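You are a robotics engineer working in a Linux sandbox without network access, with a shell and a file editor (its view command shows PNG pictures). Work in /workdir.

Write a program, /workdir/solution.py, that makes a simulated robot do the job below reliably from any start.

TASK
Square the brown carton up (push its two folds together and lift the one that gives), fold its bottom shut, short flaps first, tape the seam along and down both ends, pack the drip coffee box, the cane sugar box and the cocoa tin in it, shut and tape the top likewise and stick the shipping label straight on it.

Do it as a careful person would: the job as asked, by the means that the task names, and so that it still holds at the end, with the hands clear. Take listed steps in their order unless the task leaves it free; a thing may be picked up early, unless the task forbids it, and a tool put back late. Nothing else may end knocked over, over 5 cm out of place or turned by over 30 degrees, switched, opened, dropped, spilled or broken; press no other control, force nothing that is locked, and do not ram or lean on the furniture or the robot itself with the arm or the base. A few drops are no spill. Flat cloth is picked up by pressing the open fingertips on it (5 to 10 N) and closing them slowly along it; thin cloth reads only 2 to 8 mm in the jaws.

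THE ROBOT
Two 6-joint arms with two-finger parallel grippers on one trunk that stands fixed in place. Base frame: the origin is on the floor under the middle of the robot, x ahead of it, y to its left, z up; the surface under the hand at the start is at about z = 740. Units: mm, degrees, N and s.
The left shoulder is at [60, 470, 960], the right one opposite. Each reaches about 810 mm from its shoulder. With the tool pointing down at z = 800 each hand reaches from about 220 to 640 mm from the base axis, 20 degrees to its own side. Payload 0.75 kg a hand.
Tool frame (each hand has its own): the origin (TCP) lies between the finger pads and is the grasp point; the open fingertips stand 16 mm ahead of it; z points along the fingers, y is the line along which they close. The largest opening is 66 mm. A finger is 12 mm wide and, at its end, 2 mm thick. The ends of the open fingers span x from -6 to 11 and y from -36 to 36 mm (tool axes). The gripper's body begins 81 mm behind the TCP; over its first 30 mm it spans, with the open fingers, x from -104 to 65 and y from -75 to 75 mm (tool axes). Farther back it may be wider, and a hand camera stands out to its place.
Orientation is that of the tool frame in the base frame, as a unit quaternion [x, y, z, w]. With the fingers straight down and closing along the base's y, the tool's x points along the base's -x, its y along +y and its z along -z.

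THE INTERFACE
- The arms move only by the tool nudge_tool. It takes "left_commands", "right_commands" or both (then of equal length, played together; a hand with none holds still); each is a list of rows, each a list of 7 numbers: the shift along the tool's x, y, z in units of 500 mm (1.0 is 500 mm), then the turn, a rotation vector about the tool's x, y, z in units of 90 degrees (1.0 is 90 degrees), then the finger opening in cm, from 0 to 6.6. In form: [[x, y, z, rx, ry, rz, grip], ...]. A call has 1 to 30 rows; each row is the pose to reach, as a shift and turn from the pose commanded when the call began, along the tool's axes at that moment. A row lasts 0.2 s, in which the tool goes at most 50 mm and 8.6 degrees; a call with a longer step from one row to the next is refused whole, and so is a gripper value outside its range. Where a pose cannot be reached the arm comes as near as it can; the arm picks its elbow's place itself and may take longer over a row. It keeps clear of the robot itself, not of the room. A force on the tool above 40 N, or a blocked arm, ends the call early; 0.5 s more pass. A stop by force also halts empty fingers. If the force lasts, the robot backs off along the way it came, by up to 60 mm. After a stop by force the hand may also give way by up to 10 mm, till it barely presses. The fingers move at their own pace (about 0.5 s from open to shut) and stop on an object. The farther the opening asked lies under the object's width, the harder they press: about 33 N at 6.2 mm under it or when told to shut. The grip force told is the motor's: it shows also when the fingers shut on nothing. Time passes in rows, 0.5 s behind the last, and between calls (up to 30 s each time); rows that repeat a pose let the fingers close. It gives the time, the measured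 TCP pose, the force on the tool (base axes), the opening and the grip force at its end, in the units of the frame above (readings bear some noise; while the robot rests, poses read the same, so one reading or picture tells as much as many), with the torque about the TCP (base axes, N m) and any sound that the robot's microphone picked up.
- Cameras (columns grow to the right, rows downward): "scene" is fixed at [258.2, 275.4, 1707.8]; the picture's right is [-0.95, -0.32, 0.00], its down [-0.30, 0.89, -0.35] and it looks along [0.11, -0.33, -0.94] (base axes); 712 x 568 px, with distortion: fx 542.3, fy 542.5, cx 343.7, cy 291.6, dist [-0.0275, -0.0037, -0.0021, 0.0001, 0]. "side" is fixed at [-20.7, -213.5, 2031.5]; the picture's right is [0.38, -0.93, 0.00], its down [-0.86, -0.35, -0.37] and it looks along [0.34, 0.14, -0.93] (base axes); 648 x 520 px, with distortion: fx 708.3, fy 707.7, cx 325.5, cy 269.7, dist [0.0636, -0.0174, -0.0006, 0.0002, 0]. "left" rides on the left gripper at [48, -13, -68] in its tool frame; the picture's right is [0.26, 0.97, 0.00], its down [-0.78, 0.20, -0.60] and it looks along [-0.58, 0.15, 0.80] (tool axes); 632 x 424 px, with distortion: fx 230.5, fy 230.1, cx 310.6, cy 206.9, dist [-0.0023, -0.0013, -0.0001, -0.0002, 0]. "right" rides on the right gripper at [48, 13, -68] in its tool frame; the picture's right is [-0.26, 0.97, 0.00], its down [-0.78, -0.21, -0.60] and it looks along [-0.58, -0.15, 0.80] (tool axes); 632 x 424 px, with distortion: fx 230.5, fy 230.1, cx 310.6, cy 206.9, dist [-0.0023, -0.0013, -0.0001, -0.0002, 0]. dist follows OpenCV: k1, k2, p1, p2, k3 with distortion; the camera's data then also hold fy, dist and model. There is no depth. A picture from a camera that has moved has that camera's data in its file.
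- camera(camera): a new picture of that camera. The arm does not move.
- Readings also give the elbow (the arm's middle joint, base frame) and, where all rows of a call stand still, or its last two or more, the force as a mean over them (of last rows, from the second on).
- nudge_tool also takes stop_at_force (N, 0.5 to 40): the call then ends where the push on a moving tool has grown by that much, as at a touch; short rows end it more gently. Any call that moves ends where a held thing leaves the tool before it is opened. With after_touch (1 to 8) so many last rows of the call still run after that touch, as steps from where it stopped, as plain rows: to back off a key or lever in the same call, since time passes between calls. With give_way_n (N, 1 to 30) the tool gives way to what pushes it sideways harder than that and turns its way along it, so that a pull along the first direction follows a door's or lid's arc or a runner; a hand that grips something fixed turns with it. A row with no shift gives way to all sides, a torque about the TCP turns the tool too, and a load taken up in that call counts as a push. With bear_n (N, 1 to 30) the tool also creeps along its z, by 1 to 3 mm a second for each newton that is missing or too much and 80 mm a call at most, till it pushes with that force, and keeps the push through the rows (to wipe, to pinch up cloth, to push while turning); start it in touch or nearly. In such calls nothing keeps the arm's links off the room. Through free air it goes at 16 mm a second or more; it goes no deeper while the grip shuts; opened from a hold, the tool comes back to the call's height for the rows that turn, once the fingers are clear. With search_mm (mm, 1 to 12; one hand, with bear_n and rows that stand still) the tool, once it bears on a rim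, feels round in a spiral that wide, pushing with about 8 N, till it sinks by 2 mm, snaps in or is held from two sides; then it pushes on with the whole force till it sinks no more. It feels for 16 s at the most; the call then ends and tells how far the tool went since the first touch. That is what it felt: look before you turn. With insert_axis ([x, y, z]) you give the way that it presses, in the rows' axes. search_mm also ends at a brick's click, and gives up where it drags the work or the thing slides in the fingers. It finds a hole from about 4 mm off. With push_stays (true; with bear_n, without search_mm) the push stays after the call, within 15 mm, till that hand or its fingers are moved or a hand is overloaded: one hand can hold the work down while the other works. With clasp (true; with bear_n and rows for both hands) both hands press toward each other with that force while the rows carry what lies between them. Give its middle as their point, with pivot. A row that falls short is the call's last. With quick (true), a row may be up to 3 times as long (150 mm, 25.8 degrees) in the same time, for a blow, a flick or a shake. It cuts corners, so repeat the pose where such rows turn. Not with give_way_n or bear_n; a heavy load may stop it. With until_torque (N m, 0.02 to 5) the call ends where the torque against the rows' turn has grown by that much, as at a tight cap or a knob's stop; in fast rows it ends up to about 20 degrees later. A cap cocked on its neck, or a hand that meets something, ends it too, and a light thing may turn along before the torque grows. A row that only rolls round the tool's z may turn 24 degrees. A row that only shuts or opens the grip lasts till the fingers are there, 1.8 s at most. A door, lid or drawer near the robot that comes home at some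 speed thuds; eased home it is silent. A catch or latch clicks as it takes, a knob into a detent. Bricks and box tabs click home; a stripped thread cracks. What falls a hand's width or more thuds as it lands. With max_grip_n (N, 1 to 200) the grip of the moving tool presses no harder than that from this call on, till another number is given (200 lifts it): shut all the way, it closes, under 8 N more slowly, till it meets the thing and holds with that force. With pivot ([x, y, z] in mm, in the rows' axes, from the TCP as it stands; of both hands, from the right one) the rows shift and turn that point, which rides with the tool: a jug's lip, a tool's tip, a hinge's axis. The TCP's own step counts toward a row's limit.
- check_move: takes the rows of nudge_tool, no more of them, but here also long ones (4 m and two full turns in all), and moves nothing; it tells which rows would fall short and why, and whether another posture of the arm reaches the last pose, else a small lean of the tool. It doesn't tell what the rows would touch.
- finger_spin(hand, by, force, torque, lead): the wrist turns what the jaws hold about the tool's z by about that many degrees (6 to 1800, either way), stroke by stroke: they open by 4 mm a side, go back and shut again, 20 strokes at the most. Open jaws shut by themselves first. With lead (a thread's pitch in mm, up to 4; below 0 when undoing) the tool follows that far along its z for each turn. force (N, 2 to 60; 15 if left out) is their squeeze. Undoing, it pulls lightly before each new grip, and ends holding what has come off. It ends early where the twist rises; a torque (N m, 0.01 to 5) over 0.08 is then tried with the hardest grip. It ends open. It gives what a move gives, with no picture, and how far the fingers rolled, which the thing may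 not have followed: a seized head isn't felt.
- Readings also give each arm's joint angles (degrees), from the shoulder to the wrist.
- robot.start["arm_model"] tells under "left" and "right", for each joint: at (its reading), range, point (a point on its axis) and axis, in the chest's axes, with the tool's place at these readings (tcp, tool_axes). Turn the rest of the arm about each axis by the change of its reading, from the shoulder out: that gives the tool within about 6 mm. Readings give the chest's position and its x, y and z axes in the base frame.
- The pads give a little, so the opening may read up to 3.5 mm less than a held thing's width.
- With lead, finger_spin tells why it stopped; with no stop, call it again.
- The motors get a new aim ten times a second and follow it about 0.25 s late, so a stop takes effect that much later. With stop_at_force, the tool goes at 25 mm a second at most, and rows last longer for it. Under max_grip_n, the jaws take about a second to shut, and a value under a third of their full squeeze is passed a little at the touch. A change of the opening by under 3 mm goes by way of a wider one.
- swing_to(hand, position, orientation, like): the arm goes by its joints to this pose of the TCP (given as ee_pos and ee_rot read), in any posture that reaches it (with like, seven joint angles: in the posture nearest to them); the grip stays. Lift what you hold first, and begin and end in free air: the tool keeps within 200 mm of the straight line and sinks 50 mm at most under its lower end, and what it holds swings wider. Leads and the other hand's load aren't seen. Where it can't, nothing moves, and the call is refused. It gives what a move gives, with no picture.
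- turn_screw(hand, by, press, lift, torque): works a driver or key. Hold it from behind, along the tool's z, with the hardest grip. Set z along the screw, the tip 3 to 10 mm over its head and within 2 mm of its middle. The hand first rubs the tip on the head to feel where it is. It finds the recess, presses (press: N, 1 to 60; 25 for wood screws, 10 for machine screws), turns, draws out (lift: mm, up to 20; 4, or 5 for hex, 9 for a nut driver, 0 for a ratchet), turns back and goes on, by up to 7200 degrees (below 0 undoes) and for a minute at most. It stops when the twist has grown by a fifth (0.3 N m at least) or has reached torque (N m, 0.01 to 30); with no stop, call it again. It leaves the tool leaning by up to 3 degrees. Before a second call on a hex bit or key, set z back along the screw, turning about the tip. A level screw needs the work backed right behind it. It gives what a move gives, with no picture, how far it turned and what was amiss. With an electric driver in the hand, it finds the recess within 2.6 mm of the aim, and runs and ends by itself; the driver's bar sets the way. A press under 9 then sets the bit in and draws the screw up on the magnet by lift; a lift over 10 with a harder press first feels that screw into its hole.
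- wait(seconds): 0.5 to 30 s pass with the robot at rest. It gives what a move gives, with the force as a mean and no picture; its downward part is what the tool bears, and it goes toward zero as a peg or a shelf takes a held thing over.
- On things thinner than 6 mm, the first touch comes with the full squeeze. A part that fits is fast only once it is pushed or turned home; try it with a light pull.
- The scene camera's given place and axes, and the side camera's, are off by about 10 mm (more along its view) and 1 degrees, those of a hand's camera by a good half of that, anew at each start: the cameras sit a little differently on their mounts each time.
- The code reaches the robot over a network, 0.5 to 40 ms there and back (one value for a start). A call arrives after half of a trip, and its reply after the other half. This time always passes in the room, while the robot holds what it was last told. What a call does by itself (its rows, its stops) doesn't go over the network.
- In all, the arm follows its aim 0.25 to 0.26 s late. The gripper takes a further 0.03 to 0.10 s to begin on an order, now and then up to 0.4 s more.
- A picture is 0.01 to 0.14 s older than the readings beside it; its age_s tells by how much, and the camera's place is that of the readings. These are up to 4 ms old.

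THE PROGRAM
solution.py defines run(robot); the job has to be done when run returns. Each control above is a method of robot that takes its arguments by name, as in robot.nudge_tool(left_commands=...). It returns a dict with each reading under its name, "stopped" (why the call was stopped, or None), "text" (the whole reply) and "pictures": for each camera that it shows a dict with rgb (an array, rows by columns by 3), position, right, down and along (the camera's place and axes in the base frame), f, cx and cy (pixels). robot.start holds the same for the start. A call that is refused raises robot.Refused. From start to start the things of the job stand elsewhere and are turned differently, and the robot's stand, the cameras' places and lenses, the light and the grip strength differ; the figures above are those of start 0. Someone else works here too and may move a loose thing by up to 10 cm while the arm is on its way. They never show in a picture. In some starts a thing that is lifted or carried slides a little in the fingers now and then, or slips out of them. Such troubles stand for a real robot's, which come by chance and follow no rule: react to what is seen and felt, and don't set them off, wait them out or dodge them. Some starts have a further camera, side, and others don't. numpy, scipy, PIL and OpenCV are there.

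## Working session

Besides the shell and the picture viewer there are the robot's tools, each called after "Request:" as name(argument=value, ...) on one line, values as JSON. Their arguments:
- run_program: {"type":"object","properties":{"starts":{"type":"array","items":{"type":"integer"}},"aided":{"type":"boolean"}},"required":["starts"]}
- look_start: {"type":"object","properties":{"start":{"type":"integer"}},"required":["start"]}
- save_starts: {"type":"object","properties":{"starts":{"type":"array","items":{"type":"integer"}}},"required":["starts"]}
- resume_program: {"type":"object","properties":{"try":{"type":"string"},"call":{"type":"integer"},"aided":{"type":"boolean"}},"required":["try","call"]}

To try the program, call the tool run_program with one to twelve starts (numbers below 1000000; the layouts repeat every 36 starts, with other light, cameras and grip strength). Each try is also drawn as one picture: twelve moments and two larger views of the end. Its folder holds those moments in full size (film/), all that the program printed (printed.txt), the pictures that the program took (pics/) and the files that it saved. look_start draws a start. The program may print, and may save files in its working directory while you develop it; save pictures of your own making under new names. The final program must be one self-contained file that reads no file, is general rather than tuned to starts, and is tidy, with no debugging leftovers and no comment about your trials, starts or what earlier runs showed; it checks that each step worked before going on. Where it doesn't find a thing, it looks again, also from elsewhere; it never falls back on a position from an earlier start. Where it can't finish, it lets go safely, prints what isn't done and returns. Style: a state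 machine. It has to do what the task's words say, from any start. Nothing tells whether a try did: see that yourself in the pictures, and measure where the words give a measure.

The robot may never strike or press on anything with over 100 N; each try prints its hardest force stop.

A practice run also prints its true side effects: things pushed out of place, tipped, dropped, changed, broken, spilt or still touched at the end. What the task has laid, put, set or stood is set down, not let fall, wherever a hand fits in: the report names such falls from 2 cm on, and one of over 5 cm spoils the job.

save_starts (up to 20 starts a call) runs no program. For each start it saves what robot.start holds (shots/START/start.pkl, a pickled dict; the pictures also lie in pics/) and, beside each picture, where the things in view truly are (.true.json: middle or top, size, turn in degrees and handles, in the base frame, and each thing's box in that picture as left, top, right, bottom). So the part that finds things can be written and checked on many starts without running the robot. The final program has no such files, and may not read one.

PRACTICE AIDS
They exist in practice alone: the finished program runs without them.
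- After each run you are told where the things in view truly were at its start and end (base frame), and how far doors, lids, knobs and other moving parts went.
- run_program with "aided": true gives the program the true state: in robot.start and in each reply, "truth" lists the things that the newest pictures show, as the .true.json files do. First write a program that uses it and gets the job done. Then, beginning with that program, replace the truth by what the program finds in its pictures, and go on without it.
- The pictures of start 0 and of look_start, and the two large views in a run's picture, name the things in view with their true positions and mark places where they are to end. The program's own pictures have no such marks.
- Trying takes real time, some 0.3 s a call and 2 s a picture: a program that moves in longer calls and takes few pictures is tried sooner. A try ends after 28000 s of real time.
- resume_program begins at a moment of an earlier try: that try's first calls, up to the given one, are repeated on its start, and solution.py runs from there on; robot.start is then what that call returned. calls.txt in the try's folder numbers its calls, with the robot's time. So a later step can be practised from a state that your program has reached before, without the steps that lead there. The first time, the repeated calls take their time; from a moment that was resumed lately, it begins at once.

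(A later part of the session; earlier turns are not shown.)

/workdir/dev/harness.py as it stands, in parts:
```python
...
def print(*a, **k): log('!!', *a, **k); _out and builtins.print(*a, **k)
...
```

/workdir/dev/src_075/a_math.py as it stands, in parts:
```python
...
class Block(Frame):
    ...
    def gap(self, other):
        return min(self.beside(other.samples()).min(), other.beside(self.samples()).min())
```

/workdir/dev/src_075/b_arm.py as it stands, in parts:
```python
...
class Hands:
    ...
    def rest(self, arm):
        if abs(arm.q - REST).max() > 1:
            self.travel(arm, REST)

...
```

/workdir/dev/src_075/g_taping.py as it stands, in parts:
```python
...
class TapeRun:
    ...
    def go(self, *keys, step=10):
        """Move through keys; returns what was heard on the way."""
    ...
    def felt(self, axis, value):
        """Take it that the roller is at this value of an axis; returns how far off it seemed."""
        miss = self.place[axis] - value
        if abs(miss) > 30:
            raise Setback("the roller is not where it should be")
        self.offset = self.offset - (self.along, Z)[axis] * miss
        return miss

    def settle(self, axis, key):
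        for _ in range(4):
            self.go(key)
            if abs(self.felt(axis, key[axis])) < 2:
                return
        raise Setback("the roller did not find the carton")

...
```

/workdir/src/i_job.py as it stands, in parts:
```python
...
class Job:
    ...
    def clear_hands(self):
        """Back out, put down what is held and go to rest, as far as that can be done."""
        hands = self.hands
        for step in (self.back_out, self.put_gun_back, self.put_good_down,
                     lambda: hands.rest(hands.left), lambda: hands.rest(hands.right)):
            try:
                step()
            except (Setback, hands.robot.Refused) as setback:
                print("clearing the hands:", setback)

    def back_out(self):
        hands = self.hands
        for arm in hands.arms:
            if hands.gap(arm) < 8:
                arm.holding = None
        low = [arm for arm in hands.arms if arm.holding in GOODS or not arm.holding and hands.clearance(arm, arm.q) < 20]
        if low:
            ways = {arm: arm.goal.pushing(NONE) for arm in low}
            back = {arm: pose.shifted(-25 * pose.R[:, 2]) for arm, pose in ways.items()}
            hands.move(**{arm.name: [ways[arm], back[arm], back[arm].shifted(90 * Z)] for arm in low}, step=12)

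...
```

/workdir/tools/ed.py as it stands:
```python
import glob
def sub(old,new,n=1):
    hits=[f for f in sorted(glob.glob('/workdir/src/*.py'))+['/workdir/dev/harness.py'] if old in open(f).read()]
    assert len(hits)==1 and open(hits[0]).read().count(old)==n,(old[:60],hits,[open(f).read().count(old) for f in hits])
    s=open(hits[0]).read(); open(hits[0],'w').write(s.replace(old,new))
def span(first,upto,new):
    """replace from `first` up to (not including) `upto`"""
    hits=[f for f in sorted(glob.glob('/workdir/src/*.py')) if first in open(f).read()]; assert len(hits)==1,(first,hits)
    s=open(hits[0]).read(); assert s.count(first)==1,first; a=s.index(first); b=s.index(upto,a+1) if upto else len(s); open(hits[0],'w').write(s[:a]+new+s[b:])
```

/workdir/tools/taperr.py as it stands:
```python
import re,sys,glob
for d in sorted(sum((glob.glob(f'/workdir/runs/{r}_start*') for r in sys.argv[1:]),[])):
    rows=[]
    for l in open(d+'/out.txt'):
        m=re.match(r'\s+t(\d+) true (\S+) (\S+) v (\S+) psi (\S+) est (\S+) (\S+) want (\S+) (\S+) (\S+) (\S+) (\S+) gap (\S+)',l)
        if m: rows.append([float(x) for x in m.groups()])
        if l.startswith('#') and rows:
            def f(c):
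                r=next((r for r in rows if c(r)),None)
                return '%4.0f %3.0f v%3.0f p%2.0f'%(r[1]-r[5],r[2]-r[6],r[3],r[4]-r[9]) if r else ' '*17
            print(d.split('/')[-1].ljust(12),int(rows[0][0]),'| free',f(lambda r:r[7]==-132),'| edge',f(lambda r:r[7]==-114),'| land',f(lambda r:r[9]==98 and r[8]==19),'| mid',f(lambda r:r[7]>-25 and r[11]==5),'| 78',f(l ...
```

```bash
cd /workdir && cat src/b_arm.py; ls runs/075_start63 | head -50
```

```text
# -------------------------------------------------------------------------------------------------- arms

OPEN = 66.0
TIP, LOWER_EDGE, UPPER_EDGE = vec(4, 0, 16), vec(9, 0, 16), vec(-1, 0, 16)   # of the fingertips, in tool axes
UPPER_ARM, ELBOW_OFFSET, FOREARM, HAND_LENGTH = math.hypot(300, 60), math.degrees(math.atan2(60, 300)), 300.0, 199.8
TOOL_AHEAD = np.column_stack([-Z, Y, X])
LOWEST, HIGHEST = vec(-175, -104, 2, -175, -105, -175), vec(175, 70, 178, 175, 126, 175)
REST, HIGH = vec(5, -25, 100, 0, 50, 0), vec(25, -12, 88)
TRUNK = Block(-105, 0, 0, 600, 2000, 845)

# The soft joints: sag for each mm of lever of elbow, wrist, hand and camera; the share of it that the motors
# do not read; friction at no load and for each degree of sag; give for each N mm.
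SAG = np.array([[0, 0, 0, 0], [.19, .64, .16, .43], [0, .57, .05, .38],
                [0, 0, .92, 0], [0, 0, .55, -.16], [0, 0, 0, 0]]) / 300
UNREAD_SAG = vec(0, .1, .25, 0, .15, 0)
FRICTION, LOAD_FRICTION = vec(.34, .13, .36, .22, .18, .42), vec(0, .51, .36, 0, 0, 0)
GIVE = vec(.76, .32, .29, .92, .51, 2.0) / 1000

# Outermost points of the hand in tool axes: rail, cameras, wrist.
HAND_BODY = np.array([(0, 75, -90), (0, -75, -90), (0, 40, -81), (0, -40, -81), (-104, 0, -100), (-55, 0, -90),
                      (65, 20, -80), (65, -20, -80), (0, 0, -200)], float)
FINGER = np.vstack([vec(*tip) + np.outer(range(0, 76, 15), edge)   # an outer edge on either side of a finger
                    for tip, edge in (((7, 2, 16), (.22, .42, -1)), ((-2, 2, 16), (-.36, .15, -1)))])


class Pose(namedtuple("Pose", "p R grip push")):
    """Where the TCP is to be, the finger opening, and the force that the hand is to exert there."""

    def shifted(self, shift):
        return self._replace(p=self.p + shift)

    def opened(self, grip):
        return self._replace(grip=grip)

    def pushing(self, push):
        return self._replace(push=push)

    def blend(self, other, t):
        return Pose(self.p + (other.p - self.p) * t, slerp(self.R, other.R, t), other.grip,
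                    self.push + (other.push - self.push) * t)

    def steps_to(self, other, mm, degrees):
        return max(norm(other.p - self.p) / mm, norm(turn_of(self.R.T @ other.R)) / degrees,
                   norm(other.push - self.push) / 4)

    def row_to(self, other):
        """The row of nudge_tool that leads to another pose."""
        row = [*(self.R.T @ (other.p - self.p) / 500), *(turn_of(self.R.T @ other.R) / 90), other.grip / 10]
        return [float(value) for value in row]

    def outline(self):
        """Points of the hand's body, then points along the fingers."""
        finger = FINGER + self.grip / 2 * Y
        return self.p + np.vstack([HAND_BODY, finger, finger * (1, -1, 1)]) @ self.R.T


def pitched(heading, pitch, roll=0.0):
    """The tool's axes when it points along a heading and down by pitch; at roll 0 the fingers close level."""
    return turn(heading * Z) @ turn(pitch * Y) @ turn(roll * X) @ TOOL_AHEAD


ArmState = namedtuple("ArmState", "q sense goal order")


class Arm:
    """One arm's kinematics and softness, and the state that it was last sent to."""

    def __init__(self, name, sign):
        self.name, self.sign = name, sign
        self.shoulder = vec(60, -470 * sign, 960)
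        self.zero = np.zeros(6)      # true joint angles less the read ones
        self.mount = np.zeros(6)     # shift and turn of the camera on its mount
        self.sense = np.zeros(6)     # which way each joint last moved
        self.tip = TIP               # the point in tool axes at which the hand pushes
        self.load = None             # place in tool axes and weight of a held thing
        self.holding = None          # the name of a held thing
        self.q = self.goal = self.order = None

    @property
    def state(self):
        return ArmState(self.q, self.sense, self.goal, self.order)

    @state.setter
    def state(self, state):
        self.q, self.sense, self.goal, self.order = state

    def pose(self, point, pitch, heading=None, roll=0.0, grip=OPEN, push=NONE, tip=TIP):
        """The pose that puts tip at point; without a heading the tool lies in the arm's own plane."""
        p = point
        for _ in range(3 if heading is None else 1):
            R = pitched(heading_of(p - self.shoulder) if heading is None else heading, pitch, roll)
            p = point - R @ tip
        return Pose(p, R, grip, push)

    def chain(self, q):
        """The TCP, the tool's axes, and each joint's axis and a point on it."""
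        s = self.sign
        A = turn(s * q[0] * Z)
        across = A[:, 1]
        elbow = self.shoulder + A @ turn(q[1] * Y) @ vec(60, 0, 300)
        A = A @ turn((q[1] + q[2] - 90) * Y)
        forearm = A[:, 0]
        wrist = elbow + FOREARM * forearm
        A = A @ turn(s * q[3] * X)
        bend = A[:, 1]
        A = A @ turn(q[4] * Y) @ turn(s * q[5] * X)
        axes = np.array([s * Z, across, across, s * forearm, bend, s * A[:, 0]])
        points = np.array([self.shoulder, self.shoulder, elbow, wrist, wrist, wrist])
        return wrist + HAND_LENGTH * A[:, 0], A @ TOOL_AHEAD, axes, points

    def pose_at(self, q, grip=OPEN):
        return Pose(*self.chain(q)[:2], grip, NONE)

    def spare_reach(self, pose):
        return UPPER_ARM + FOREARM - norm(pose.p - HAND_LENGTH * pose.R[:, 2] - self.shoulder)

    def postures(self, pose):
        """The joint angles that give a pose: the wrist bent one way and the other."""
        w = pose.p - HAND_LENGTH * pose.R[:, 2] - self.shoulder
        d = norm(w)
        if not 60 < d < UPPER_ARM + FOREARM - 1:
            return []
        pan = heading_of(w)
        lift = (90 - ELBOW_OFFSET - math.degrees(math.asin(w[2] / d))
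                - math.degrees(math.acos((UPPER_ARM ** 2 + d * d - FOREARM ** 2) / (2 * UPPER_ARM * d))))
        elbow = 180 + ELBOW_OFFSET - math.degrees(
            math.acos((UPPER_ARM ** 2 + FOREARM ** 2 - d * d) / (2 * UPPER_ARM * FOREARM)))
        M = (turn(pan * Z) @ turn((lift + elbow - 90) * Y)).T @ pose.R @ TOOL_AHEAD.T
        twist, bend, roll = np.degrees([math.atan2(M[1, 0], -M[2, 0]), math.acos(min(1, max(-1, M[0, 0]))),
                                        math.atan2(M[0, 1], M[0, 2])])
        s = self.sign
        return [vec(s * pan, lift, elbow, s * twist, bend, s * roll),
                vec(s * pan, lift, elbow, s * wrap(twist + 180), -bend, s * wrap(roll + 180))]

    def posture_near(self, pose, q):
        options = [q + wrap(option - q) for option in self.postures(pose)]
        if not options:
            raise Setback(f"a place is out of the {self.name} arm's reach")
        new = min(options, key=lambda option: abs(option - q).sum())
        twist = new[3] - q[3]
        if abs(new[4] * cos_sin(twist)[1]) < 0.3 and abs(new[4]) < 4:   # a straight wrist need not twist
            new[3:] = q[3], new[4] * cos_sin(twist)[0], q[5] + wrap(new[5] + twist - q[5])
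        return new

    def sag(self, q):
        p, R, axes, points = self.chain(q)
        masses = np.array([points[2], points[3], p, p + 100 * R[:, 0]])
        levers = np.einsum("jk,jmk->jm", axes, np.cross(masses[None] - points[:, None], -Z))
        levers[:, 3] -= levers[:, 2]
        return (levers * SAG).sum(1)

    def true_angles(self, read):
        return read + self.zero + UNREAD_SAG * self.sag(read)

    def aim(self, q, push=NONE):
        """The joint angles to ask for so that the arm comes to rest at q and exerts the push."""
        p, R, axes, points = self.chain(q)
        moments = np.cross(p + R @ self.tip - points, push)
        if self.load is not None:
            moments += np.cross(p + R @ self.load[0] - points, self.load[1] * Z)
        sag = self.sag(q)
        friction = (FRICTION + LOAD_FRICTION * abs(sag)) * self.sense
        return q - self.zero - (1 + UNREAD_SAG) * sag + friction + GIVE * (axes * moments).sum(1)

    def advance(self, pose):
        """Take a pose as the next goal; returns the pose to order for it."""
        q = self.posture_near(pose, self.q)
        self.sense = np.clip(self.sense + (q - self.q) / 0.08, -1, 1)
        self.q, self.goal = q, pose
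        return self.pose_at(self.aim(q, pose.push), pose.grip)

    def room(self, path, q, blocks):
        """How far (in degrees, or 2 mm) a path begun in posture q keeps from all limits and from the blocks."""
        poses = path[:1]
        for a, b in itertools.pairwise(path):
            n = math.ceil(a.steps_to(b.pushing(a.push), 40, 8))
            poses += [a.blend(b, k / n) for k in range(1, n + 1)]
        reach = min(map(self.spare_reach, poses))
        if reach < 2:
            return reach - 100
        points = np.array([pose.outline() for pose in poses])
        over_table = points[:, :len(HAND_BODY), 2].min() - TABLE - 2
        room = min(reach, over_table, *(block.clearance(points) for block in [TRUNK, *blocks])) / 2
        for pose in poses:
            new = self.posture_near(pose, q)
            to_limit = min((new - self.zero - LOWEST).min(), (HIGHEST - new + self.zero).min()) - 3
            as_read = TRUNK.clearance(self.pose_at(new - self.zero, pose.grip).outline()) / 2
            room, q = min(room, to_limit - 10 * (to_limit < -2), as_read, 45 - abs(new - q).max()), new
        return room


Plan = namedtuple("Plan", "merit room path q")


class Hands:
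    """Moves both arms, making up for their softness, and keeps the latest readings."""

    def __init__(self, robot):
        self.robot, self.reading = robot, dict(robot.start)
        self.arms = self.left, self.right = Arm("left", -1), Arm("right", 1)
        self.blocks = {}
        self.sounds = []
        for arm in self.arms:
            self.resync(arm)
            arm.goal = arm.pose_at(arm.q)

    def note(self, reply):
        self.reading.update(reply)
        self.sounds += [word.strip() for line in re.findall("heard: (.*)", reply["text"]) for word in line.split(",")]
        return reply

    def other(self, arm):
        return self.right if arm is self.left else self.left

    def angles(self, arm):
        return np.delete(vec(*self.reading[arm.name + "_joint angles"]), 2)

    def gap(self, arm):
        return self.reading[arm.name + "_finger_gap"]

    def corrected(self, arm, p, R):
        """A pose on the hand as the motors read it, put where the calibrated arm has it."""
        angles = self.angles(arm)
        read, true = arm.pose_at(angles), arm.pose_at(arm.true_angles(angles))
        change = true.R @ read.R.T
        return true.p + change @ (p - read.p), change @ R

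    def where(self, arm):
        R = Rotation.from_quat(self.reading[arm.name + "_ee_rot"]).as_matrix()
        return Pose(*self.corrected(arm, vec(*self.reading[arm.name + "_ee_pos"]), R), self.gap(arm), NONE)

    def tip(self, arm):
        pose = self.where(arm)
        return pose.p + pose.R @ arm.tip

    def lag(self, arm):
        """How far the hand's tip is from its goal."""
        return self.tip(arm) - arm.goal.p - arm.goal.R @ arm.tip

    def resync(self, arm):
        """After a stop the robot holds the arm where it is."""
        arm.q, arm.sense = arm.true_angles(self.angles(arm)), np.zeros(6)
        arm.order = arm.pose_at(arm.aim(arm.q))

    def wait(self, seconds):
        self.note(self.robot.wait(seconds=seconds))

    def move(self, left=None, right=None, step=20, rows=1):
        """Go in straight lines through a pose or a list of poses for each hand, both hands keeping pace."""
        paths = {arm: [path] if isinstance(path, Pose) else path
                 for arm, path in zip(self.arms, (left, right)) if path is not None}
        goals = {arm: [arm.goal] for arm in paths}
        for k in range(max(map(len, paths.values()))):
            legs = {arm: (goals[arm][-1], path[min(k, len(path) - 1)]) for arm, path in paths.items()}
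            n = max(rows, *(math.ceil(a.steps_to(b, step, 6) - 1e-6) for a, b in legs.values()))
            for arm, (a, b) in legs.items():
                goals[arm] += [a.blend(b, j / n) for j in range(1, n + 1)]
        todo = [dict(zip(goals, poses)) for poses in zip(*goals.values())][1:]
        while todo:
            todo = self.play(todo)

    @staticmethod
    def rows_for(todo):
        """The rows of one call: for each, the number of its goal and the arms' states."""
        rows = []
        for index, goals in enumerate(todo):
            if len(rows) > 24:
                break
            legs = {arm: (arm.order, arm.advance(goal)) for arm, goal in goals.items()}
            n = max(1, *(math.ceil(a.steps_to(b, 49, 8.5)) for a, b in legs.values()))
            for j in range(1, n + 1):
                for arm, (a, b) in legs.items():
                    arm.order = a.blend(b, j / n)
                rows.append((index, {arm: arm.state for arm in legs}))
        if len(rows) > 30:
            raise Setback("an arm would have to jump")
        return rows

    def play(self, todo):
        """Send as many goals as fit in one call; returns those that are still to do."""
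        start = {arm: arm.state for arm in todo[0]}
        try:
            rows = self.rows_for(todo)
        finally:
            for arm, state in start.items():
                arm.state = state
        reply = self.note(self.robot.nudge_tool(**{
            arm.name + "_commands": [arm.order.row_to(states[arm].order) for _, states in rows] for arm in start}))
        short = {name: [int(row) for row in re.findall(r"\d+", numbers)]
                 for name, numbers in re.findall(r"(\w+) hand out of reach[^:]*:([^(]*)", reply["text"])}
        stop_row = re.search(r"row (\d+)", reply["stopped"] or "")
        last = len(rows)
        if stop_row:
            last = int(stop_row[1])
        elif short and len(start) == 2:
            last = min(min(numbers, default=last) for numbers in short.values())
        index, states = rows[last - 1]
        for arm, state in states.items():
            arm.state = state
            if last in short.get(arm.name, ()) and not arm.goal.push.any():
                self.resync(arm)
        return self.after_stop(reply["stopped"], todo[index:]) if reply["stopped"] else todo[index + 1:]

    def after_stop(self, why, rest):
        """Go on if the fingers have merely come off a flap; anything else ends the step."""
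        arm = self.left if "left hand" in why else self.right
        if "left the tool" not in why or arm.holding:
            self.halt(why)
        idle = {arm: arm.goal for arm in self.arms}
        for arm in self.arms:
            self.resync(arm)
        return [{**idle, **goals} for goals in rest[:1] + rest]

    def halt(self, why):
        for arm in self.arms:
            grip = arm.goal.grip
            self.resync(arm)
            arm.goal = arm.pose_at(arm.q, grip)
        raise Setback(why)

    def move_one(self, arm, path, **pace):
        self.move(**{arm.name: path}, **pace)

    def grip(self, arm, opening, rows=4):
        self.move_one(arm, arm.goal.opened(opening), rows=rows)

    def feel_down(self, *arms):
        """Lower the hands till their fingertips bear on something."""
        for _ in range(6):
            self.move(**{arm.name: arm.goal.shifted((self.lag(arm)[2] - 7) * Z) for arm in arms}, step=3)
            if all(self.lag(arm)[2] > 5 for arm in arms):
                return
        raise Setback("the fingertips found nothing to bear on")

    def swing(self, arm, q, splits=2):
        """Go by the joints, in shorter legs if the robot refuses the whole."""
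        arm.sense = np.sign(q - arm.q)
        angles = arm.aim(q)
        order = arm.pose_at(angles)
        try:
            reply = self.note(self.robot.swing_to(
                hand=arm.name, position=order.p.tolist(), orientation=Rotation.from_matrix(order.R).as_quat().tolist(),
                like=np.insert(angles, 2, 0).tolist()))
        except self.robot.Refused as refusal:
            if not splits:
                raise Setback(str(refusal)) from refusal
            self.swing(arm, (arm.q + q) / 2, splits - 1)
            return self.swing(arm, q, splits - 1)
        arm.q, arm.goal, arm.order = q, arm.pose_at(q, arm.goal.grip), order
        if reply["stopped"]:
            self.halt(reply["stopped"])

    def clearance(self, arm, q):
        """How far the hand in a posture is from the table, the things on it and the other hand."""
        points = arm.pose_at(q, arm.goal.grip).outline()
        other = self.other(arm).goal.outline()
        return min(points[:, 2].min() - TABLE - 60, np.linalg.norm(points[:, None] - other, axis=2).min() - 50,
                   *(block.clearance(points) for block in [TRUNK, *self.blocks.values()]))

    def travel(self, arm, q):
        """Swing to a posture: directly if that way is clear, else over the top."""
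        def spare(route):
            legs = between([arm.q, *route], lambda change: abs(change).max() / 4)
            return min(min(self.clearance(arm, w) for w in legs) - needed, 0)

        def lifted(w, pan):
            return np.r_[pan, HIGH[1:], w[3:]]

        needed = min(25, self.clearance(arm, arm.q) - 3, self.clearance(arm, q) - 3)
        middle = (arm.q + q) / 2
        routes = [[q]] if abs(q - arm.q).max() < 70 else []
        routes += [[lifted(middle, HIGH[0]), q], [lifted(arm.q, HIGH[0]), lifted(q, HIGH[0]), q],
                   [lifted(arm.q, arm.q[0]), lifted(q, q[0]), q]]
        for w in next((route for route in routes if spare(route) == 0), None) or max(routes, key=spare):
            self.swing(arm, w)

    def rest(self, arm):
        if abs(arm.q - REST).max() > 1:
            self.travel(arm, REST)

    def plan(self, arm, paths, touching=("carton",)):
        """Of the paths offered, and the postures to begin them in, the one with the most room; early ones first."""
        blocks = [block for name, block in self.blocks.items() if name not in touching]
        best = Plan(-math.inf, -math.inf, None, None)
        for rank, path in enumerate(paths):
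            if best.merit > 14 - rank / 4:
                break
            for q in arm.postures(path[0]):
                room = min(arm.room(path, q, blocks), 14)
                if (merit := room - rank / 4 - abs(q - arm.q).max() / 200) > best.merit:
                    best = Plan(merit, room, path, q)
        return best

    def enter(self, arm, paths, touching=("carton",)):
        """Choose a path and bring the hand to its beginning."""
        plan = self.plan(arm, paths, touching)
        if plan.room < -10:
            raise Setback(f"the {arm.name} arm has no room for this")
        self.travel(arm, plan.q)
        return plan.path


calls.txt
film
film.png
grips.pkl
log.pkl
out.txt
pics
printed.txt
see_0005.jpg
see_0009.jpg
see_0012.jpg
see_0016.jpg
see_0020.jpg
see_0024.jpg
see_0028.jpg
see_0033.jpg
see_0036.jpg
see_0040.jpg
see_0044.jpg
see_0048.jpg
see_0052.jpg
see_0055.jpg
see_0058.jpg
see_0064.jpg
see_0070.jpg
see_0082.jpg
see_0094.jpg
see_0101.jpg
see_0105.jpg
see_0128.jpg
see_0133.jpg
see_0139.jpg
see_0150.jpg
see_0153.jpg
see_0159.jpg
see_0172.jpg
see_0176.jpg
see_0181.jpg
see_0205.jpg
see_0210.jpg
see_0217.jpg
see_0221.jpg
see_0231.jpg
see_0236.jpg
see_0252.jpg
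see_0276.jpg
see_0304.jpg
see_0309.jpg
see_0312.jpg
see_0324.jpg
```

```bash
cd /workdir && python3 - <<'E'
exec(open('/workdir/tools/ed.py').read())
sub('''        for _ in range(4):
            self.go(key)
            if abs(self.felt(axis, key[axis])) < 2:
                return''','''        for leeway in (2, 2, 3, 4, 5):
            self.go(key)
            if abs(self.felt(axis, key[axis])) < leeway:
                return''')
sub('''        hands = self.hands
        for step in (self.back_out, self.put_gun_back, self.put_good_down,
                     lambda: hands.rest(hands.left), lambda: hands.rest(hands.right)):
            try:
                step()
            except (Setback, hands.robot.Refused) as setback:
                print("clearing the hands:", setback)

    def back_out(self):
        hands = self.hands
        for arm in hands.arms:
            if hands.gap(arm) < 8:
                arm.holding = None
        low =''','''        hands = self.hands
        for step in (self.put_gun_back, self.back_out, self.put_good_down, self.rest_free_hands) * 2:
            for arm in hands.arms:
                if hands.gap(arm) < 8:
                    arm.holding = None
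            try:
                step()
            except (Setback, hands.robot.Refused) as setback:
                print("clearing the hands:", setback)

    def rest_free_hands(self):
        for arm in self.hands.arms:
            if not arm.holding:
                self.hands.rest(arm)

    def back_out(self):
        hands = self.hands
        low =''')
E
grep -n "def plain" -A22 dev/*.py tools/*.py | head -60; grep '= shares' runs/075_*/out.txt | awk '{print $1,$3,$4,$5,$6,$7,$8}' | head -60; python3 tools/taperr.py 075 | tail -30
```

```text
dev/harness.py:138:def plain(o, seen=None):
dev/harness.py-139-    """classes of this file by name, so that a later version can load them"""
dev/harness.py-140-    if isinstance(o, tuple) and hasattr(o, '_fields'): return ('@nt', type(o).__name__, [plain(x) for x in o])
dev/harness.py-141-    if isinstance(o, Eyes): return ('@eyes', o.bare, o.slack is CAMERA_SLACK)
dev/harness.py-142-    if isinstance(o, Hands): return ('@hands', [plain(a) for a in o.arms], plain(o.blocks), {k: v for k, v in o.reading.items() if k != 'pictures'})
dev/harness.py-143-    if isinstance(o, (Job, Arm, Frame)): return ('@', type(o).__name__, plain(o.__dict__))
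dev/harness.py-144-    if isinstance(o, Scene): return {k: plain(v) for k, v in o.__dict__.items() if k not in ('hands', 'eyes', 'outline')} | dict(outline=o.outline and o.outline.x)
dev/harness.py-145-    if isinstance(o, Counter): return o
dev/harness.py-146-    if isinstance(o, dict): return {k: plain(v) for k, v in o.items()}
dev/harness.py-147-    if isinstance(o, list): return [plain(x) for x in o]
dev/harness.py-148-    return o
dev/harness.py-149-def revive(o):
dev/harness.py-150-    if isinstance(o, tuple) and o and isinstance(o[0], str) and o[0] == '@nt': return globals()[o[1]](*map(revive, o[2]))
dev/harness.py-151-    if isinstance(o, tuple) and o and isinstance(o[0], str) and o[0] == '@': x = object.__new__(globals()[o[1]]); x.__dict__.update(revive(o[2])); return x
dev/harness.py-152-    if isinstance(o, Counter): return o
dev/harness.py-153-    if isinstance(o, dict): return {k: revive(v) for k, v in o.items()}
dev/harness.py-154-    if isinstance(o, list): return [revive(x) for x in o]
dev/harness.py-155-    return o
dev/harness.py-156-STOP = (); RESUME = None; STATE = None; T0 = time.time()
dev/harness.py-157-def run(robot):
dev/harness.py-158-    global SPY, JOB
dev/harness.py-159-    SPY = Spy(robot, RESUME[1] if RESUME else 0); JOB = job = Job(SPY)
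dev/harness.py-160-    if RESUME:
runs/075_start27/out.txt: shares 0.45 0.00 0.00  
runs/075_start27/out.txt: shares 0.00 0.68 0.00  
runs/075_start27/out.txt: shares 0.00 0.69 0.53  
runs/075_start52/out.txt: shares 0.40 0.03 0.00  
runs/075_start52/out.txt: shares 0.00 0.75 0.00  
runs/075_start52/out.txt: shares 0.00 0.74 0.52  
runs/075_start60/out.txt: shares 0.44 0.02 0.00  
runs/075_start60/out.txt: shares 0.00 0.80 0.00  
runs/075_start60/out.txt: shares 0.00 0.81 0.52  
runs/075_start61/out.txt: shares 0.00 0.00 0.00  
runs/075_start61/out.txt: shares 0.40 0.00 0.00  
runs/075_start61/out.txt: shares 0.00 0.67 0.00  
runs/075_start61/out.txt: shares 0.00 0.66 0.50  
runs/075_start63/out.txt: shares 0.44 0.00 0.00  
runs/075_start63/out.txt: shares 0.04 0.54 0.00  
runs/075_start63/out.txt: shares 0.04 0.62 0.57  
runs/075_start64/out.txt: shares 0.45 0.00 0.00  
runs/075_start64/out.txt: shares 0.00 0.67 0.00  
runs/075_start64/out.txt: shares 0.00 0.65 0.53  
runs/075_start65/out.txt: shares 0.45 0.00 0.00  
runs/075_start65/out.txt: shares 0.00 0.62 0.00  
runs/075_start65/out.txt: shares 0.00 0.61 0.54  
runs/075_start69/out.txt: shares 0.43 0.03 0.00  
runs/075_start69/out.txt: shares 0.00 0.69 0.00  
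runs/075_start69/out.txt: shares 0.00 0.68 0.53  
runs/075_start71/out.txt: shares 0.48 0.04 0.00  
runs/075_start71/out.txt: shares 0.00 0.76 0.00  
runs/075_start71/out.txt: shares 0.00 0.75 0.53  
runs/075_start76/out.txt: shares 0.44 0.00 0.00  
runs/075_start76/out.txt: shares 0.00 0.76 0.00  
runs/075_start76/out.txt: shares 0.00 0.75 0.51  
runs/075_start78/out.txt: shares 0.46 0.07 0.00  
runs/075_start78/out.txt: shares 0.00 0.88 0.00  
runs/075_start78/out.txt: shares 0.00 0.90 0.49  
runs/075_start82/out.txt: shares 0.40 0.01 0.00  
runs/075_start82/out.txt: shares 0.01 0.61 0.00  
runs/075_start82/out.txt: shares 0.00 0.19 0.00  
runs/075_start82/out.txt: shares 0.00 0.28 0.00  
runs/075_start82/out.txt: shares 0.01 0.61 0.48  
075_start27  233 | free   -2   1 v -4 p 0 | edge    1   0 v -4 p 0 | land   -2   2 v -2 p-1 | mid    1   0 v -0 p 0 | 78    3   0 v -0 p 1 | far   -3  -1 v  3 p 0
075_start27  479 | free   -3   1 v -2 p 0 | edge    0  -1 v -3 p-2 | land    4   4 v  3 p 0 | mid    7   1 v -1 p 1 | 78    6  -1 v -4 p 1 | far   -3  -4 v  0 p 2
075_start52  236 | free   -1 -22 v -2 p-7 | edge    1   0 v -3 p-7 | land    2  -1 v  2 p 0 | mid    4   2 v  2 p 0 | 78   -1   0 v -2 p 0 | far    0  -2 v  1 p 0
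075_start52  487 | free    2  -3 v -4 p-1 | edge   -1   0 v -2 p-1 | land   -4  -1 v -1 p-1 | mid   -2   1 v -2 p 0 | 78   -3   1 v -1 p 0 | far   -2  -4 v  5 p 1
075_start60  233 | free   -3  -7 v -1 p-3 | edge    0   0 v -2 p-3 | land    0   3 v  0 p 0 | mid    2   0 v  3 p 0 | 78    1   1 v  2 p-1 | far   -3   0 v  7 p 0
075_start60  482 | free    0  -3 v -5 p-1 | edge    1  -1 v -6 p-2 | land   -2   0 v -0 p-1 | mid   -1   0 v  1 p-1 | 78    0   1 v -2 p 0 | far   -4   0 v  2 p 0
075_start61  250 | free    3 -13 v -3 p-3 | edge    2   0 v  0 p-4 | land    3   0 v  4 p 1 | mid    4   0 v  2 p 1 | 78    5   0 v  6 p 2 | far   -7   2 v  5 p 2
075_start61  521 | free   12  15 v-17 p 6 | edge   -3   4 v-17 p 5 | land   -5  -7 v 14 p-5 | mid   -7   0 v  5 p-5 | 78   -4   5 v  3 p-5 | far   -2   4 v  3 p-4
075_start61  654 | free    3  -1 v -7 p 0 | edge    0   2 v -6 p 0 | land    1  -2 v -7 p 1 | mid    6   1 v -7 p 2 | 78    3   1 v -5 p 2 | far   -4   0 v -2 p 2
075_start63  234 | free   -2  -4 v -1 p-1 | edge    0   1 v -3 p-1 | land    3   3 v -0 p 0 | mid    4   0 v -3 p 0 | 78    1   2 v -7 p-1 | far   -4  -5 v -4 p 1
075_start63  481 | free   -2  -3 v -7 p-1 | edge   -1   2 v -8 p 0 | land    1   2 v  3 p 0 | mid    9   1 v -2 p 2 | 78    2   2 v -4 p 0 | far    0  -3 v -1 p 2
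075_start64  250 | free   -5   0 v -1 p-1 | edge    1   0 v -3 p-1 | land    6   4 v  2 p 0 | mid   12   0 v  1 p 2 | 78   10  -3 v -1 p-1 | far    1  -2 v  1 p 1
075_start64  499 | free   -1   1 v -2 p 0 | edge    0   4 v -5 p-3 | land   14   3 v 18 p 4 | mid   21   1 v -2 p 5 | 78    9  -2 v-14 p 3 | far   -2  -8 v 15 p 5
075_start65  250 | free   -1  -2 v  8 p-1 | edge    1   0 v  7 p-2 | land    2   2 v  7 p 0 | mid    6   0 v  6 p 1 | 78    4   0 v  7 p 0 | far    0  -2 v  8 p 0
075_start65  500 | free   -3  -1 v  4 p-1 | edge    0   6 v  2 p-2 | land    5   4 v -1 p 1 | mid   12   0 v  2 p 3 | 78    7   0 v  1 p 2 | far   -4  -3 v  3 p 2
075_start69  250 | free   -4  -5 v -2 p-2 | edge    0  -1 v -5 p-2 | land    2   3 v -3 p 0 | mid    4   0 v -2 p 0 | 78    6  -4 v -3 p-1 | far   -1   0 v  2 p 0
075_start69  510 | free   -4  -6 v -7 p-3 | edge   -1  -4 v -7 p-2 | land   -4  -1 v 11 p-2 | mid   -3   1 v 11 p-1 | 78   -5   2 v  7 p-2 | far    0  -3 v 10 p-1
075_start71  228 | free    0  -7 v  2 p-2 | edge    0   0 v -4 p-2 | land    3   2 v  3 p 0 | mid    6   1 v  4 p 1 | 78    2   2 v  8 p 1 | far   -4  -3 v  8 p 2
075_start71  473 | free   -2  -6 v -2 p-2 | edge    0   0 v -3 p-3 | land    5   2 v -0 p 1 | mid   11   1 v  1 p 3 | 78   10   0 v  4 p 2 | far   -1  -2 v  7 p 3
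075_start76  282 | free   -1   5 v -7 p 1 | edge    0  -1 v -6 p 1 | land   -1   2 v -3 p-1 | mid    1   0 v -1 p 0 | 78   -2   1 v -4 p-1 | far    1  -2 v -1 p 0
075_start76  530 | free    1   4 v-15 p 1 | edge   -1   0 v-13 p 0 | land   -3   1 v -6 p-1 | mid   -1   0 v -8 p 0 | 78    0   1 v -9 p-1 | far    0  -4 v -8 p 1
075_start78  226 | free    4  -5 v  2 p-1 | edge    0  -1 v -3 p-2 | land   -1  -1 v  3 p 0 | mid   -1   0 v  5 p 1 | 78   -4   1 v  7 p 0 | far    0   1 v  9 p 0
075_start78  478 | free    2  -5 v -2 p-1 | edge    0   4 v -2 p-2 | land    4   2 v  1 p 2 | mid    8   0 v -1 p 3 | 78    1   1 v  4 p 1 | far    0  -2 v  6 p 3
075_start82  225 | free    1  -6 v -2 p-2 | edge    0   0 v -2 p-2 | land   -2   0 v  1 p-1 | mid    2   0 v -2 p 0 | 78   -1   2 v  2 p-1 | far    0  -4 v  5 p 0
075_start82  533 | free    0  -3 v -1 p-1 | edge   -1  -2 v -6 p 0 | land   -7  -4 v 18 p-2 | mid    6   1 v 15 p-1 | 78    3   2 v -9 p-2 | far    0  -3 v-11 p-1
```

```bash
cd /workdir && cat src/h_goods.py src/f_folding.py
```

```text
# ------------------------------------------------------------------------------------- goods and label

# How a good is taken and put: the hand's pitch, its heading from a box's length or else from the arm's own plane,
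# how far it may be askew to a box, how far from the middle it grips, how far along from the place it comes down,
# and how high it carries.
Way = namedtuple("Way", "pitch swing skew off_centre slant height")
GRIP_DEPTH = 14


def taking_heading(arm, good):
    """The hand lies along a box, and in the arm's own plane for the tin."""
    own = heading_of(good.origin - arm.shoulder)
    return own + wrap(good.heading - own, 180) * (good.half[0] != good.half[1])


def carry_path(arm, good, target, way):
    """The hand's poses to take a good from above and to set it down on the target frame."""
    def at(point, heading, grip, flatter=0):
        return arm.pose(point, way.pitch - flatter, heading, 0, grip)

    def high(point, heading, grip):
        return at(point * LEVEL + way.height * Z + hold, heading, grip, ramp(way.pitch, (55, 0), (70, 14)))

    width, hold = 2 * good.half[1], (good.top - TABLE - GRIP_DEPTH) * Z
    own, along = heading_of(good.origin - arm.shoulder), taking_heading(arm, good) + way.swing
    taken, put = along + np.clip(wrap(own - along), -way.skew, way.skew), target.heading
    middle = good.at(z=TABLE) + hold
    here = middle + way.off_centre * toward(along)
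    there, over = target.at(way.off_centre) + hold, target.at(way.off_centre + way.slant) + hold
    wide, loose = min(OPEN, width + 20 + way.skew), width + 10
    view = middle + pitched(taken, way.pitch) @ vec(15, 0, -62)
    return [at(view * LEVEL + (middle[2] + 120) * Z, taken, OPEN, 12), at(view, taken, OPEN),
            at(here + 24 * Z, taken, wide), at(here, taken, wide),
            at(here + 20 * Z, taken, 0), high(here, taken, 0), high(over, put, 0), at(over + 85 * Z, put, 0),
            at(over + 14 * Z, put, 0), at(there + 10 * Z, put, 0), at(there, put, 0),
            at(there + 18 * Z, put, loose), at(over + 85 * Z, put, loose), high(over, put, OPEN)]


def pick_up(hands, arm, name, path, width):
    """Where a finger lands on the good, try again a little to one side."""
    for aside in (0, 5, -5):
        above, around = (pose.shifted(aside * pose.R[:, 1]) for pose in path[2:4])
        hands.move_one(arm, above, rows=3)
        hands.move_one(arm, around, step=8)
        if hands.lag(arm)[2] < GRIP_DEPTH - 5:
            break
        hands.move_one(arm, above)
    else:
        raise Setback(f"a finger has landed on the {name}")
    hands.grip(arm, 0, 5)
    if not width - 6 < hands.gap(arm) < width + 5:
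        hands.grip(arm, OPEN)
        raise Setback(f"the {name} is not in the fingers")
    arm.holding = name
    hands.move_one(arm, path[4:7], step=25)


def drag_good(hands, name, good, shift):
    """Drag a good over the table under the left hand's fingertips."""
    def path(pitch, swing):
        above = arm.pose(good.at(z=good.top + 8), pitch, heading_of(good.origin - arm.shoulder) + swing, grip=0)
        back = above.shifted(-60 * above.R[:, 2])
        return [back.shifted(60 * Z), back, above, above.shifted(shift), above.shifted(shift + 90 * Z)]

    arm = hands.left
    arm.tip = TIP
    poses = hands.enter(arm, [path(pitch, swing) for pitch in (50, 38, 28) for swing in (0, 25, -25, 45)], (name,))
    hands.move(left=poses[1:3], step=12)
    hands.feel_down(arm)
    on_top = arm.goal.shifted(hands.lag(arm)[2] * Z).pushing(2 * unit(shift) - 6 * Z)
    hands.move(left=[on_top, on_top.shifted(shift)], step=8)
    hands.move(left=poses[3:])


def set_down(hands, arm, path, width):
    hands.move_one(arm, path[6:8], step=25)
    hands.move_one(arm, path[8:11], step=10)
    name, arm.holding = arm.holding, None
    if hands.gap(arm) < width - 8:
        raise Setback(f"the {name} has slipped out")
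    hands.grip(arm, width + 10)
    hands.move_one(arm, path[11:], step=20)


LABEL_SIDE = 39   # from the seam to the label's middle
LABEL_GRIPS = list(itertools.product((0, -20, -40, -60), (90, -90)))   # the hand's skew and roll


def on_label(frame, u, v, z, pitch, opening, grip):
    R = turn(frame.heading * Z) @ turn(pitch * Y) @ pitched(grip[0], 0, grip[1])
    return Pose(frame.at(u, v, z) - R @ TIP, R, opening, NONE)


def peeling(label, grip):
    keys = [(-30, 90, 30), (-25, 25, 30), (-20, 0, 30), (15, 0, 30), (14, 12, 0), (8, 30, 0), (-10, 60, 0), (-40, 120, 0)]
    return [on_label(label, u - 50, 0, LABEL_HEIGHT + z, 20, opening, grip) for u, z, opening in keys]


def laying(top, grip):
    keys = [(-44, 90, 0), (-40, 35, 0), (-38, 12, 0), (-75, 12, 14), (-120, 80, 30)]
    return [on_label(top, u, LABEL_SIDE, z, 25, opening, grip) for u, z, opening in keys]


def label_paths(label, top):
    return [peeling(label, grip) + laying(top, grip)[:2] for grip in LABEL_GRIPS]


def lay_label(hands, paths, arrived, see_top):
    """Peel the label off by its free end, lay it on the carton's top beside the seam and press it down all over."""
    def fingers(u, z, press=0):
        return right.pose(top.at(u, LABEL_SIDE, z), 62, top.heading + 90, 0, 0, -press * Z, LOWER_EDGE)

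    left, right = hands.arms
    left.tip, right.tip = TIP, LOWER_EDGE
    hands.rest(right)
    path = hands.enter(left, paths, ("feeder",))
    arrived()
    hands.move(left=path[1:3], step=15)
    hands.move(left=path[3], step=8)
    hands.grip(left, 0, 5)
    hands.move(left=path[4:7], step=6)
    hands.move(left=path[7], step=15)
    top = see_top()
    hands.rest(right)
    path = laying(top, next(grip for grip, other in zip(LABEL_GRIPS, paths) if other is path))
    hands.move(left=path[0], step=15)
    waiting = fingers(90, 90).shifted(-80 * top.v)
    hands.enter(right, [[waiting, fingers(20, 1), fingers(-45, 1)]])
    hands.move(left=path[1], right=waiting, step=8)
    hands.move(left=path[2], step=5)
    hands.move(right=fingers(20, 30), step=30)
    hands.move(right=fingers(20, 0, 6), step=5)
    hands.grip(left, 14)
    hands.move(left=path[3], step=5)
    hands.move(left=path[4])
    hands.move(right=fingers(20, 12))
    for u in (6, -8, -22, -34, -45, 32, 43):
        for v in (-18, 18):
            hands.move(right=[fingers(u, z, press).shifted(v * top.v) for z, press in ((12, 0), (2, 0), (0, 7), (0, 7))],
                       step=12)
            hands.move(right=fingers(u, 12).shifted(v * top.v))
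    hands.move(right=waiting)


# ------------------------------------------------------------------------------- handling the carton

def drag_flat(hands, start, end):
    """Drag the flat carton over the table under the right hand's fingertips."""
    arm, twist, down = hands.right, wrap(end.heading - start.heading, 180), -10 * Z
    places = [start.origin, end.origin]
    if norm(end.origin - start.origin) < 4 * abs(twist):
        places.insert(1, (start.origin + end.origin) / 2 + start.v * np.sign(400 - start.origin[0] or 1) * 35)
    drags = [3 * unit(b - a) for a, b in itertools.pairwise(places)]

    def path(pitch):
        def on(k, height, push=NONE):
            heading = heading_of((start.origin + end.origin) / 2 - arm.shoulder) + twist * (k / len(drags) - 0.5)
            return arm.pose(places[k] + (TABLE + 10 + height) * Z, pitch, heading, 0, OPEN, push, LOWER_EDGE)

        last = len(drags)
        dragging = [on(k + j, 0, drag + down) for k, drag in enumerate(drags) for j in (0, 1)]
        return [on(0, 90), on(0, 12), on(0, 0, down), *dragging, on(last, 0, down), on(last, 12), on(last, 90)]

    arm.tip = LOWER_EDGE
    poses = hands.enter(arm, [path(pitch) for pitch in (80, 65, 50, 38, 28)])
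    for leg, step in ((poses[:2], 20), (poses[2:-1], 9), (poses[-1:], 20)):
        hands.move(right=leg, step=step)


def spring_open(hands, flat, arrived):
    """Push the flat carton's two folds together and lift the right one. Returns the crease that stays on the table."""
    left, right = hands.arms
    u = flat.u

    def at_folds(left_u, left_z, right_u, right_z, push=0):
        return (left.pose(flat.at(left_u, 0, left_z), 68, flat.heading, 0, 0, push * (u - Z / 5), LOWER_EDGE),
                right.pose(flat.at(right_u, 0, right_z), 58, flat.heading + 180, 0, 0, -push * u, LOWER_EDGE))

    left.tip = right.tip = LOWER_EDGE
    for arm, over, down in zip(hands.arms, at_folds(-194, 830, 200, 830), at_folds(-194, 752, 200, 752)):
        hands.enter(arm, [[over, down]])
    arrived()
    hands.move(*at_folds(-194, 752, 200, 752))
    hands.feel_down(left, right)
    low, high = hands.tip(left)[2] - 3, hands.tip(right)[2] + 1.5
    hands.move(*at_folds(-194, low, 200, high))
    hands.move(*at_folds(-186, low, 180, high), step=6)
    near, far = ((hands.tip(arm) - flat.origin) @ u for arm in hands.arms)
    hands.move(*at_folds(near, low, far, high, 21))
    hands.move(*at_folds(near, low, far - 4, high + 24, 21), step=4)
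    if (hands.tip(right) - hands.tip(left)) @ u < 335:
        raise Setback("a fingertip slipped off a fold")
    return flat.at(34, 0, low + 5.5)


def bend_over(hands, crease, heading, start):
    """With a fingertip at each fold, open the carton far past square, so that it springs back to square."""
    left, right = hands.arms
    u, most = toward(heading), 135

    def squeeze(angle, lift, left_pitch, right_pitch, push):
        (ca, sa), (cb, sb) = cos_sin(lift), cos_sin(angle - lift)
        a, b = crease + 210 * (sa * Z - ca * u), crease + 150 * (sb * Z + cb * u)
        along, outside = unit(b - a), 1 + min(angle, 90) / 30
        return (left.pose(a - outside * along, left_pitch, heading, 0, 0, push * along, UPPER_EDGE),
                right.pose(b + outside * along, right_pitch, heading + 180, 0, 0, -push * along, UPPER_EDGE))

    left.tip = right.tip = UPPER_EDGE
    there = [squeeze(t, ramp(t, (50, 0), (most, 40)), ramp(t, (15, 68), (60, 45), (most, 15)), ramp(t, (30, 58), (most, 30)),
                     ramp(t, (10, 17), (25, 12), (45, 10), (90, 5), (most, 4))) for t in np.arange(start + 4, most + 1, 4)]
    back = [squeeze(t, ramp(t, (94, 0), (most, 40)), ramp(t, (100, 42), (most, 15)), 30, ramp(t, (90, 0), (most, 4)))
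            for t in range(most - 4, 89, -4)]
    if start > 20:
        for arm, pose, side in zip(hands.arms, there[0], (-u, u)):
            outside = pose.pushing(NONE).shifted(20 * side + 4 * Z)
            hands.enter(arm, [[outside.shifted(90 * Z), outside]])
        hands.move(*(arm.goal.shifted(-90 * Z) for arm in hands.arms))
        hands.move(*there[0], step=6)
    for first in range(0, len(there), 5):
        hands.move(*zip(*there[first:first + 5]), step=30)
    hands.wait(5)
    hands.move(*zip(*back), step=30)
    hands.move(left.goal.pushing(NONE).shifted(25 * Z - 40 * u), right.goal.pushing(NONE).shifted(50 * u), step=10)
    hands.move(left.goal.shifted(130 * Z - 30 * u), right.goal.shifted(60 * Z + 30 * u), step=30)


def clasp_path(arm, keys, roll):
    """One hand's way while the carton is carried between the open fingertips of both. A key holds the carton's
    middle (x, y, z), its heading, how far it is turned about its length, and the hand's pitch."""
    side, held = -arm.sign, []
    for *middle, heading, turned, pitch in [keys[0], *between(keys, lambda d: max(norm(d[:3]) / 20, *abs(d[3:]) / 5))]:
        inward, co = side * toward(heading), cos_sin(side * turned + roll)[0]
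        R = pitched(heading_of(inward), 0, side * turned + roll) @ turn(pitch * co / max(co * co, 0.5) * Y)
        held.append(Pose(vec(*middle) - 111 * inward - R @ TIP, R, OPEN, 13 * inward))
    (first, into), (last, out) = ((pose.pushing(NONE), unit(pose.push)) for pose in (held[0], held[-1]))
    return [first.shifted(70 * Z - 32 * into), first.shifted(-30 * into), first, *held,
            last, last.shifted(-25 * out), last.shifted(200 * Z - 35 * out)]


def plan_clasp(hands, options):
    """Both hands' plans for the best option; an option holds the keys and the rolls that the hands may begin with."""
    return max(([hands.plan(arm, [clasp_path(arm, keys, roll) for roll in rolls]) for arm in hands.arms]
                for keys, rolls in options), key=lambda pair: min(plan.merit for plan in pair))


def clasp_and_carry(hands, plans, arrived):
    """Carry the carton by its end walls."""
    hands.left.tip = hands.right.tip = TIP
    left, right = (hands.enter(arm, [plan.path] if plan.path else []) for arm, plan in zip(hands.arms, plans))
    arrived()
    for k in (1, 2, 3):
        hands.move(left[k], right[k], step=15)
        if max(hands.lag(arm)[2] for arm in hands.arms) > 20:
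            raise Setback("a hand did not get down beside the carton")
    for first in range(4, len(left) - 3, 12):
        hands.move(left[first:min(first + 12, len(left) - 3)], right[first:min(first + 12, len(left) - 3)], step=30)
        if norm(hands.tip(hands.right) - hands.tip(hands.left)) < 185:
            raise Setback("the carton slipped from the hands")
    for k in (-3, -2, -1):
        hands.move(left[k], right[k], step=15 if k < -1 else 30)


def both_ends(hands, box, script, arrived):
    """Let each hand work on its end of the carton. script(pose, end, flip) gives the legs of a hand's way, each with
    the time to wait after it; pose is the arm's, with its heading set; flip is the roll that the hand works at."""
    chosen = []
    for arm, end, heading in ((hands.left, -1, None), (hands.right, 1, box.heading + 168)):
        def pose(point, pitch, roll, grip, push=NONE, tip=TIP, arm=arm, heading=heading):
            return arm.pose(point, pitch, heading, roll, grip, push, tip)

        arm.tip = TIP
        scripts = [script(pose, end, flip) for flip in (0, 180)]
        paths = [[pose for leg, _ in legs for pose in leg] for legs in scripts]
        path = hands.enter(arm, paths)
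        chosen.append(scripts[path is paths[1]])
    arrived()
    for (left, dwell), (right, _) in zip(*chosen):
        hands.move(left, right, step=15)
        if dwell:
            hands.wait(dwell)


def splay_flaps(hands, box, flaps, arrived):
    """Bend all four upper flaps outward; box is at the height of the short flaps' creases."""
    def script(pose, end, flip):
        def bend(out, half, pitches, leaning):
            def on(angle, off=0):
                co, si = cos_sin(angle)
                normal = out * co + Z * si
                point = box.origin + out * (half - 56 * si) + Z * (6 + 56 * co) - normal * (4 + off)
                push = normal * np.clip(-angle / 8, 0, 3.5) * (off == 0)
                return pose(point, ramp(angle, (-55, pitches[0]), (0, pitches[1])), flip, 0, push)

            start = max(leaning, 0)
            above = on(start, 18).shifted(55 * Z)
            return [([above.shifted(20 * Z + 80 * end * box.u * (half == HALF_WIDTH)), above], 0),
                    ([on(start, 18), on(start)], 0),
                    ([on(t) for t in np.linspace(start, -55, 14)], 3),
                    ([on(-27, 3), on(-5, 12), on(-5, 12).shifted(70 * Z)], 0)]

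        return (bend(-end * box.v, HALF_WIDTH, (62, 62), max(flaps[2:]))
                + bend(end * box.u, HALF_LENGTH, (58, 72), max(flaps[:2])))

    both_ends(hands, box, script, arrived)


def fold_flaps(hands, box, flaps, deepest, arrived):
    """Crease the short flaps in; then, with one finger holding a short flap down, roll the other finger over a long
    flap; then crease the long flaps. They spring back partly and hold the short ones under them."""
    start, lane = min(*flaps[:2], 0), (68 if max(flaps[2:]) < -10 else 44)

    def script(pose, end, flip):
        out = -end * box.v

        def short(angle, off=0):
            co, si = cos_sin(angle)
            normal = end * box.u * co + Z * si
            return pose(box.at(end * (HALF_LENGTH - 48 * si), 0, 48 * co) + normal * (3 + off),
                        ramp(angle, (-30, 22), (0, 28), (90, 40), (114, 48)), flip, 40,
                        -normal * min(4, (angle - start) / 20) * (off == 0))

        def inner(u, z, roll, down=0, inward=0, v=25):
            return pose(box.at(end * u, -end * v, z), 31, flip + roll, OPEN, -down * Z - inward * out,
                        TIP + (34 if flip else -34) * Y)

        def pinch(u, inner_v, angle, radius, down, inward):
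            co, si = cos_sin(angle)
            outer_v, outer_z = HALF_WIDTH - radius * si + 2 * co, 3.5 + radius * co + 2 * si
            across, up = outer_v - inner_v, (outer_z + 3) / cos_sin(31)[0]
            return pose(box.at(end * u, -end * (inner_v + outer_v) / 2, (outer_z - 3) / 2), 31,
                        flip + math.degrees(math.atan2(up, across)), min(math.hypot(across, up) - 3, OPEN),
                        -down * Z - inward * out)

        def long(angle, off=0):
            co, si = cos_sin(angle)
            normal, radius = out * co + Z * si, ramp(angle, (30, 58), (90, 48))
            return pose(box.at(end * 25, -end * (HALF_WIDTH - radius * si), 3.5 + radius * co) + normal * (3 + off), 52,
                        flip, 0, -normal * ramp(angle, (25, 1), (60, 5.5), (90, 8)) * (off == 0))

        rolling = [inner(70, -3, roll, ramp(roll, (30, 2), (78, 3.5)), ramp(roll, (30, 0), (50, 2.8), (78, 3.6)))
                   for roll in np.linspace(21, 78, 11)]
        pinching = [pinch(*key) for key in between([(53, 25, 38, 64, 4, 3.6), (56, 22, 52, 60, 5, 3.3),
                                                    (58, 18, 66, 58, 5, 3)], lambda change: 3)]
        return [([short(start, 35).shifted(70 * Z), short(start, 35)], 0), ([short(start, 3)], 0),
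                ([short(t) for t in np.linspace(start + 5, deepest, 14)], 4),
                ([short(t, 1) for t in (100, 90, 75, 60)], 0),
                ([pose(box.at(end * 140, 0, 50), 31, flip, OPEN), inner(150, 50, 10, v=lane)], 0),
                ([inner(70, 45, 10, v=lane - 2)], 0),
                ([inner(70, 20, 10, v=lane / 2 + 14), inner(70, -3, 15, 2, lane > 50)], 0),
                (rolling[:5], 0), (rolling[5:], 0), (pinching[:3], 0), (pinching[3:], 8),
                ([inner(70, -3, 88, 2, 2)], 0), ([inner(100, 20, 85)], 0),
                ([inner(150, 55, 60), inner(150, 110, 0), long(25, 25).shifted(50 * Z)], 0), ([long(25, 18)], 0),
                ([long(t) for t in np.linspace(25, 90, 14)], 8), ([long(90, 20), long(90, 70)], 0)]

    both_ends(hands, box, script, arrived)


def hold_shut(hands, box):
    """Press both long flaps down, with one of the left hand's fingertips on each."""
    arm = hands.left
    arm.tip = TIP
    path = hands.enter(arm, [[arm.pose(box.at(-40, 0, z), 45, push=-push * Z) for z, push in ((85, 0), (35, 2), (8, 7))]])
    for pose in path:
        hands.move(left=pose, step=8)
```

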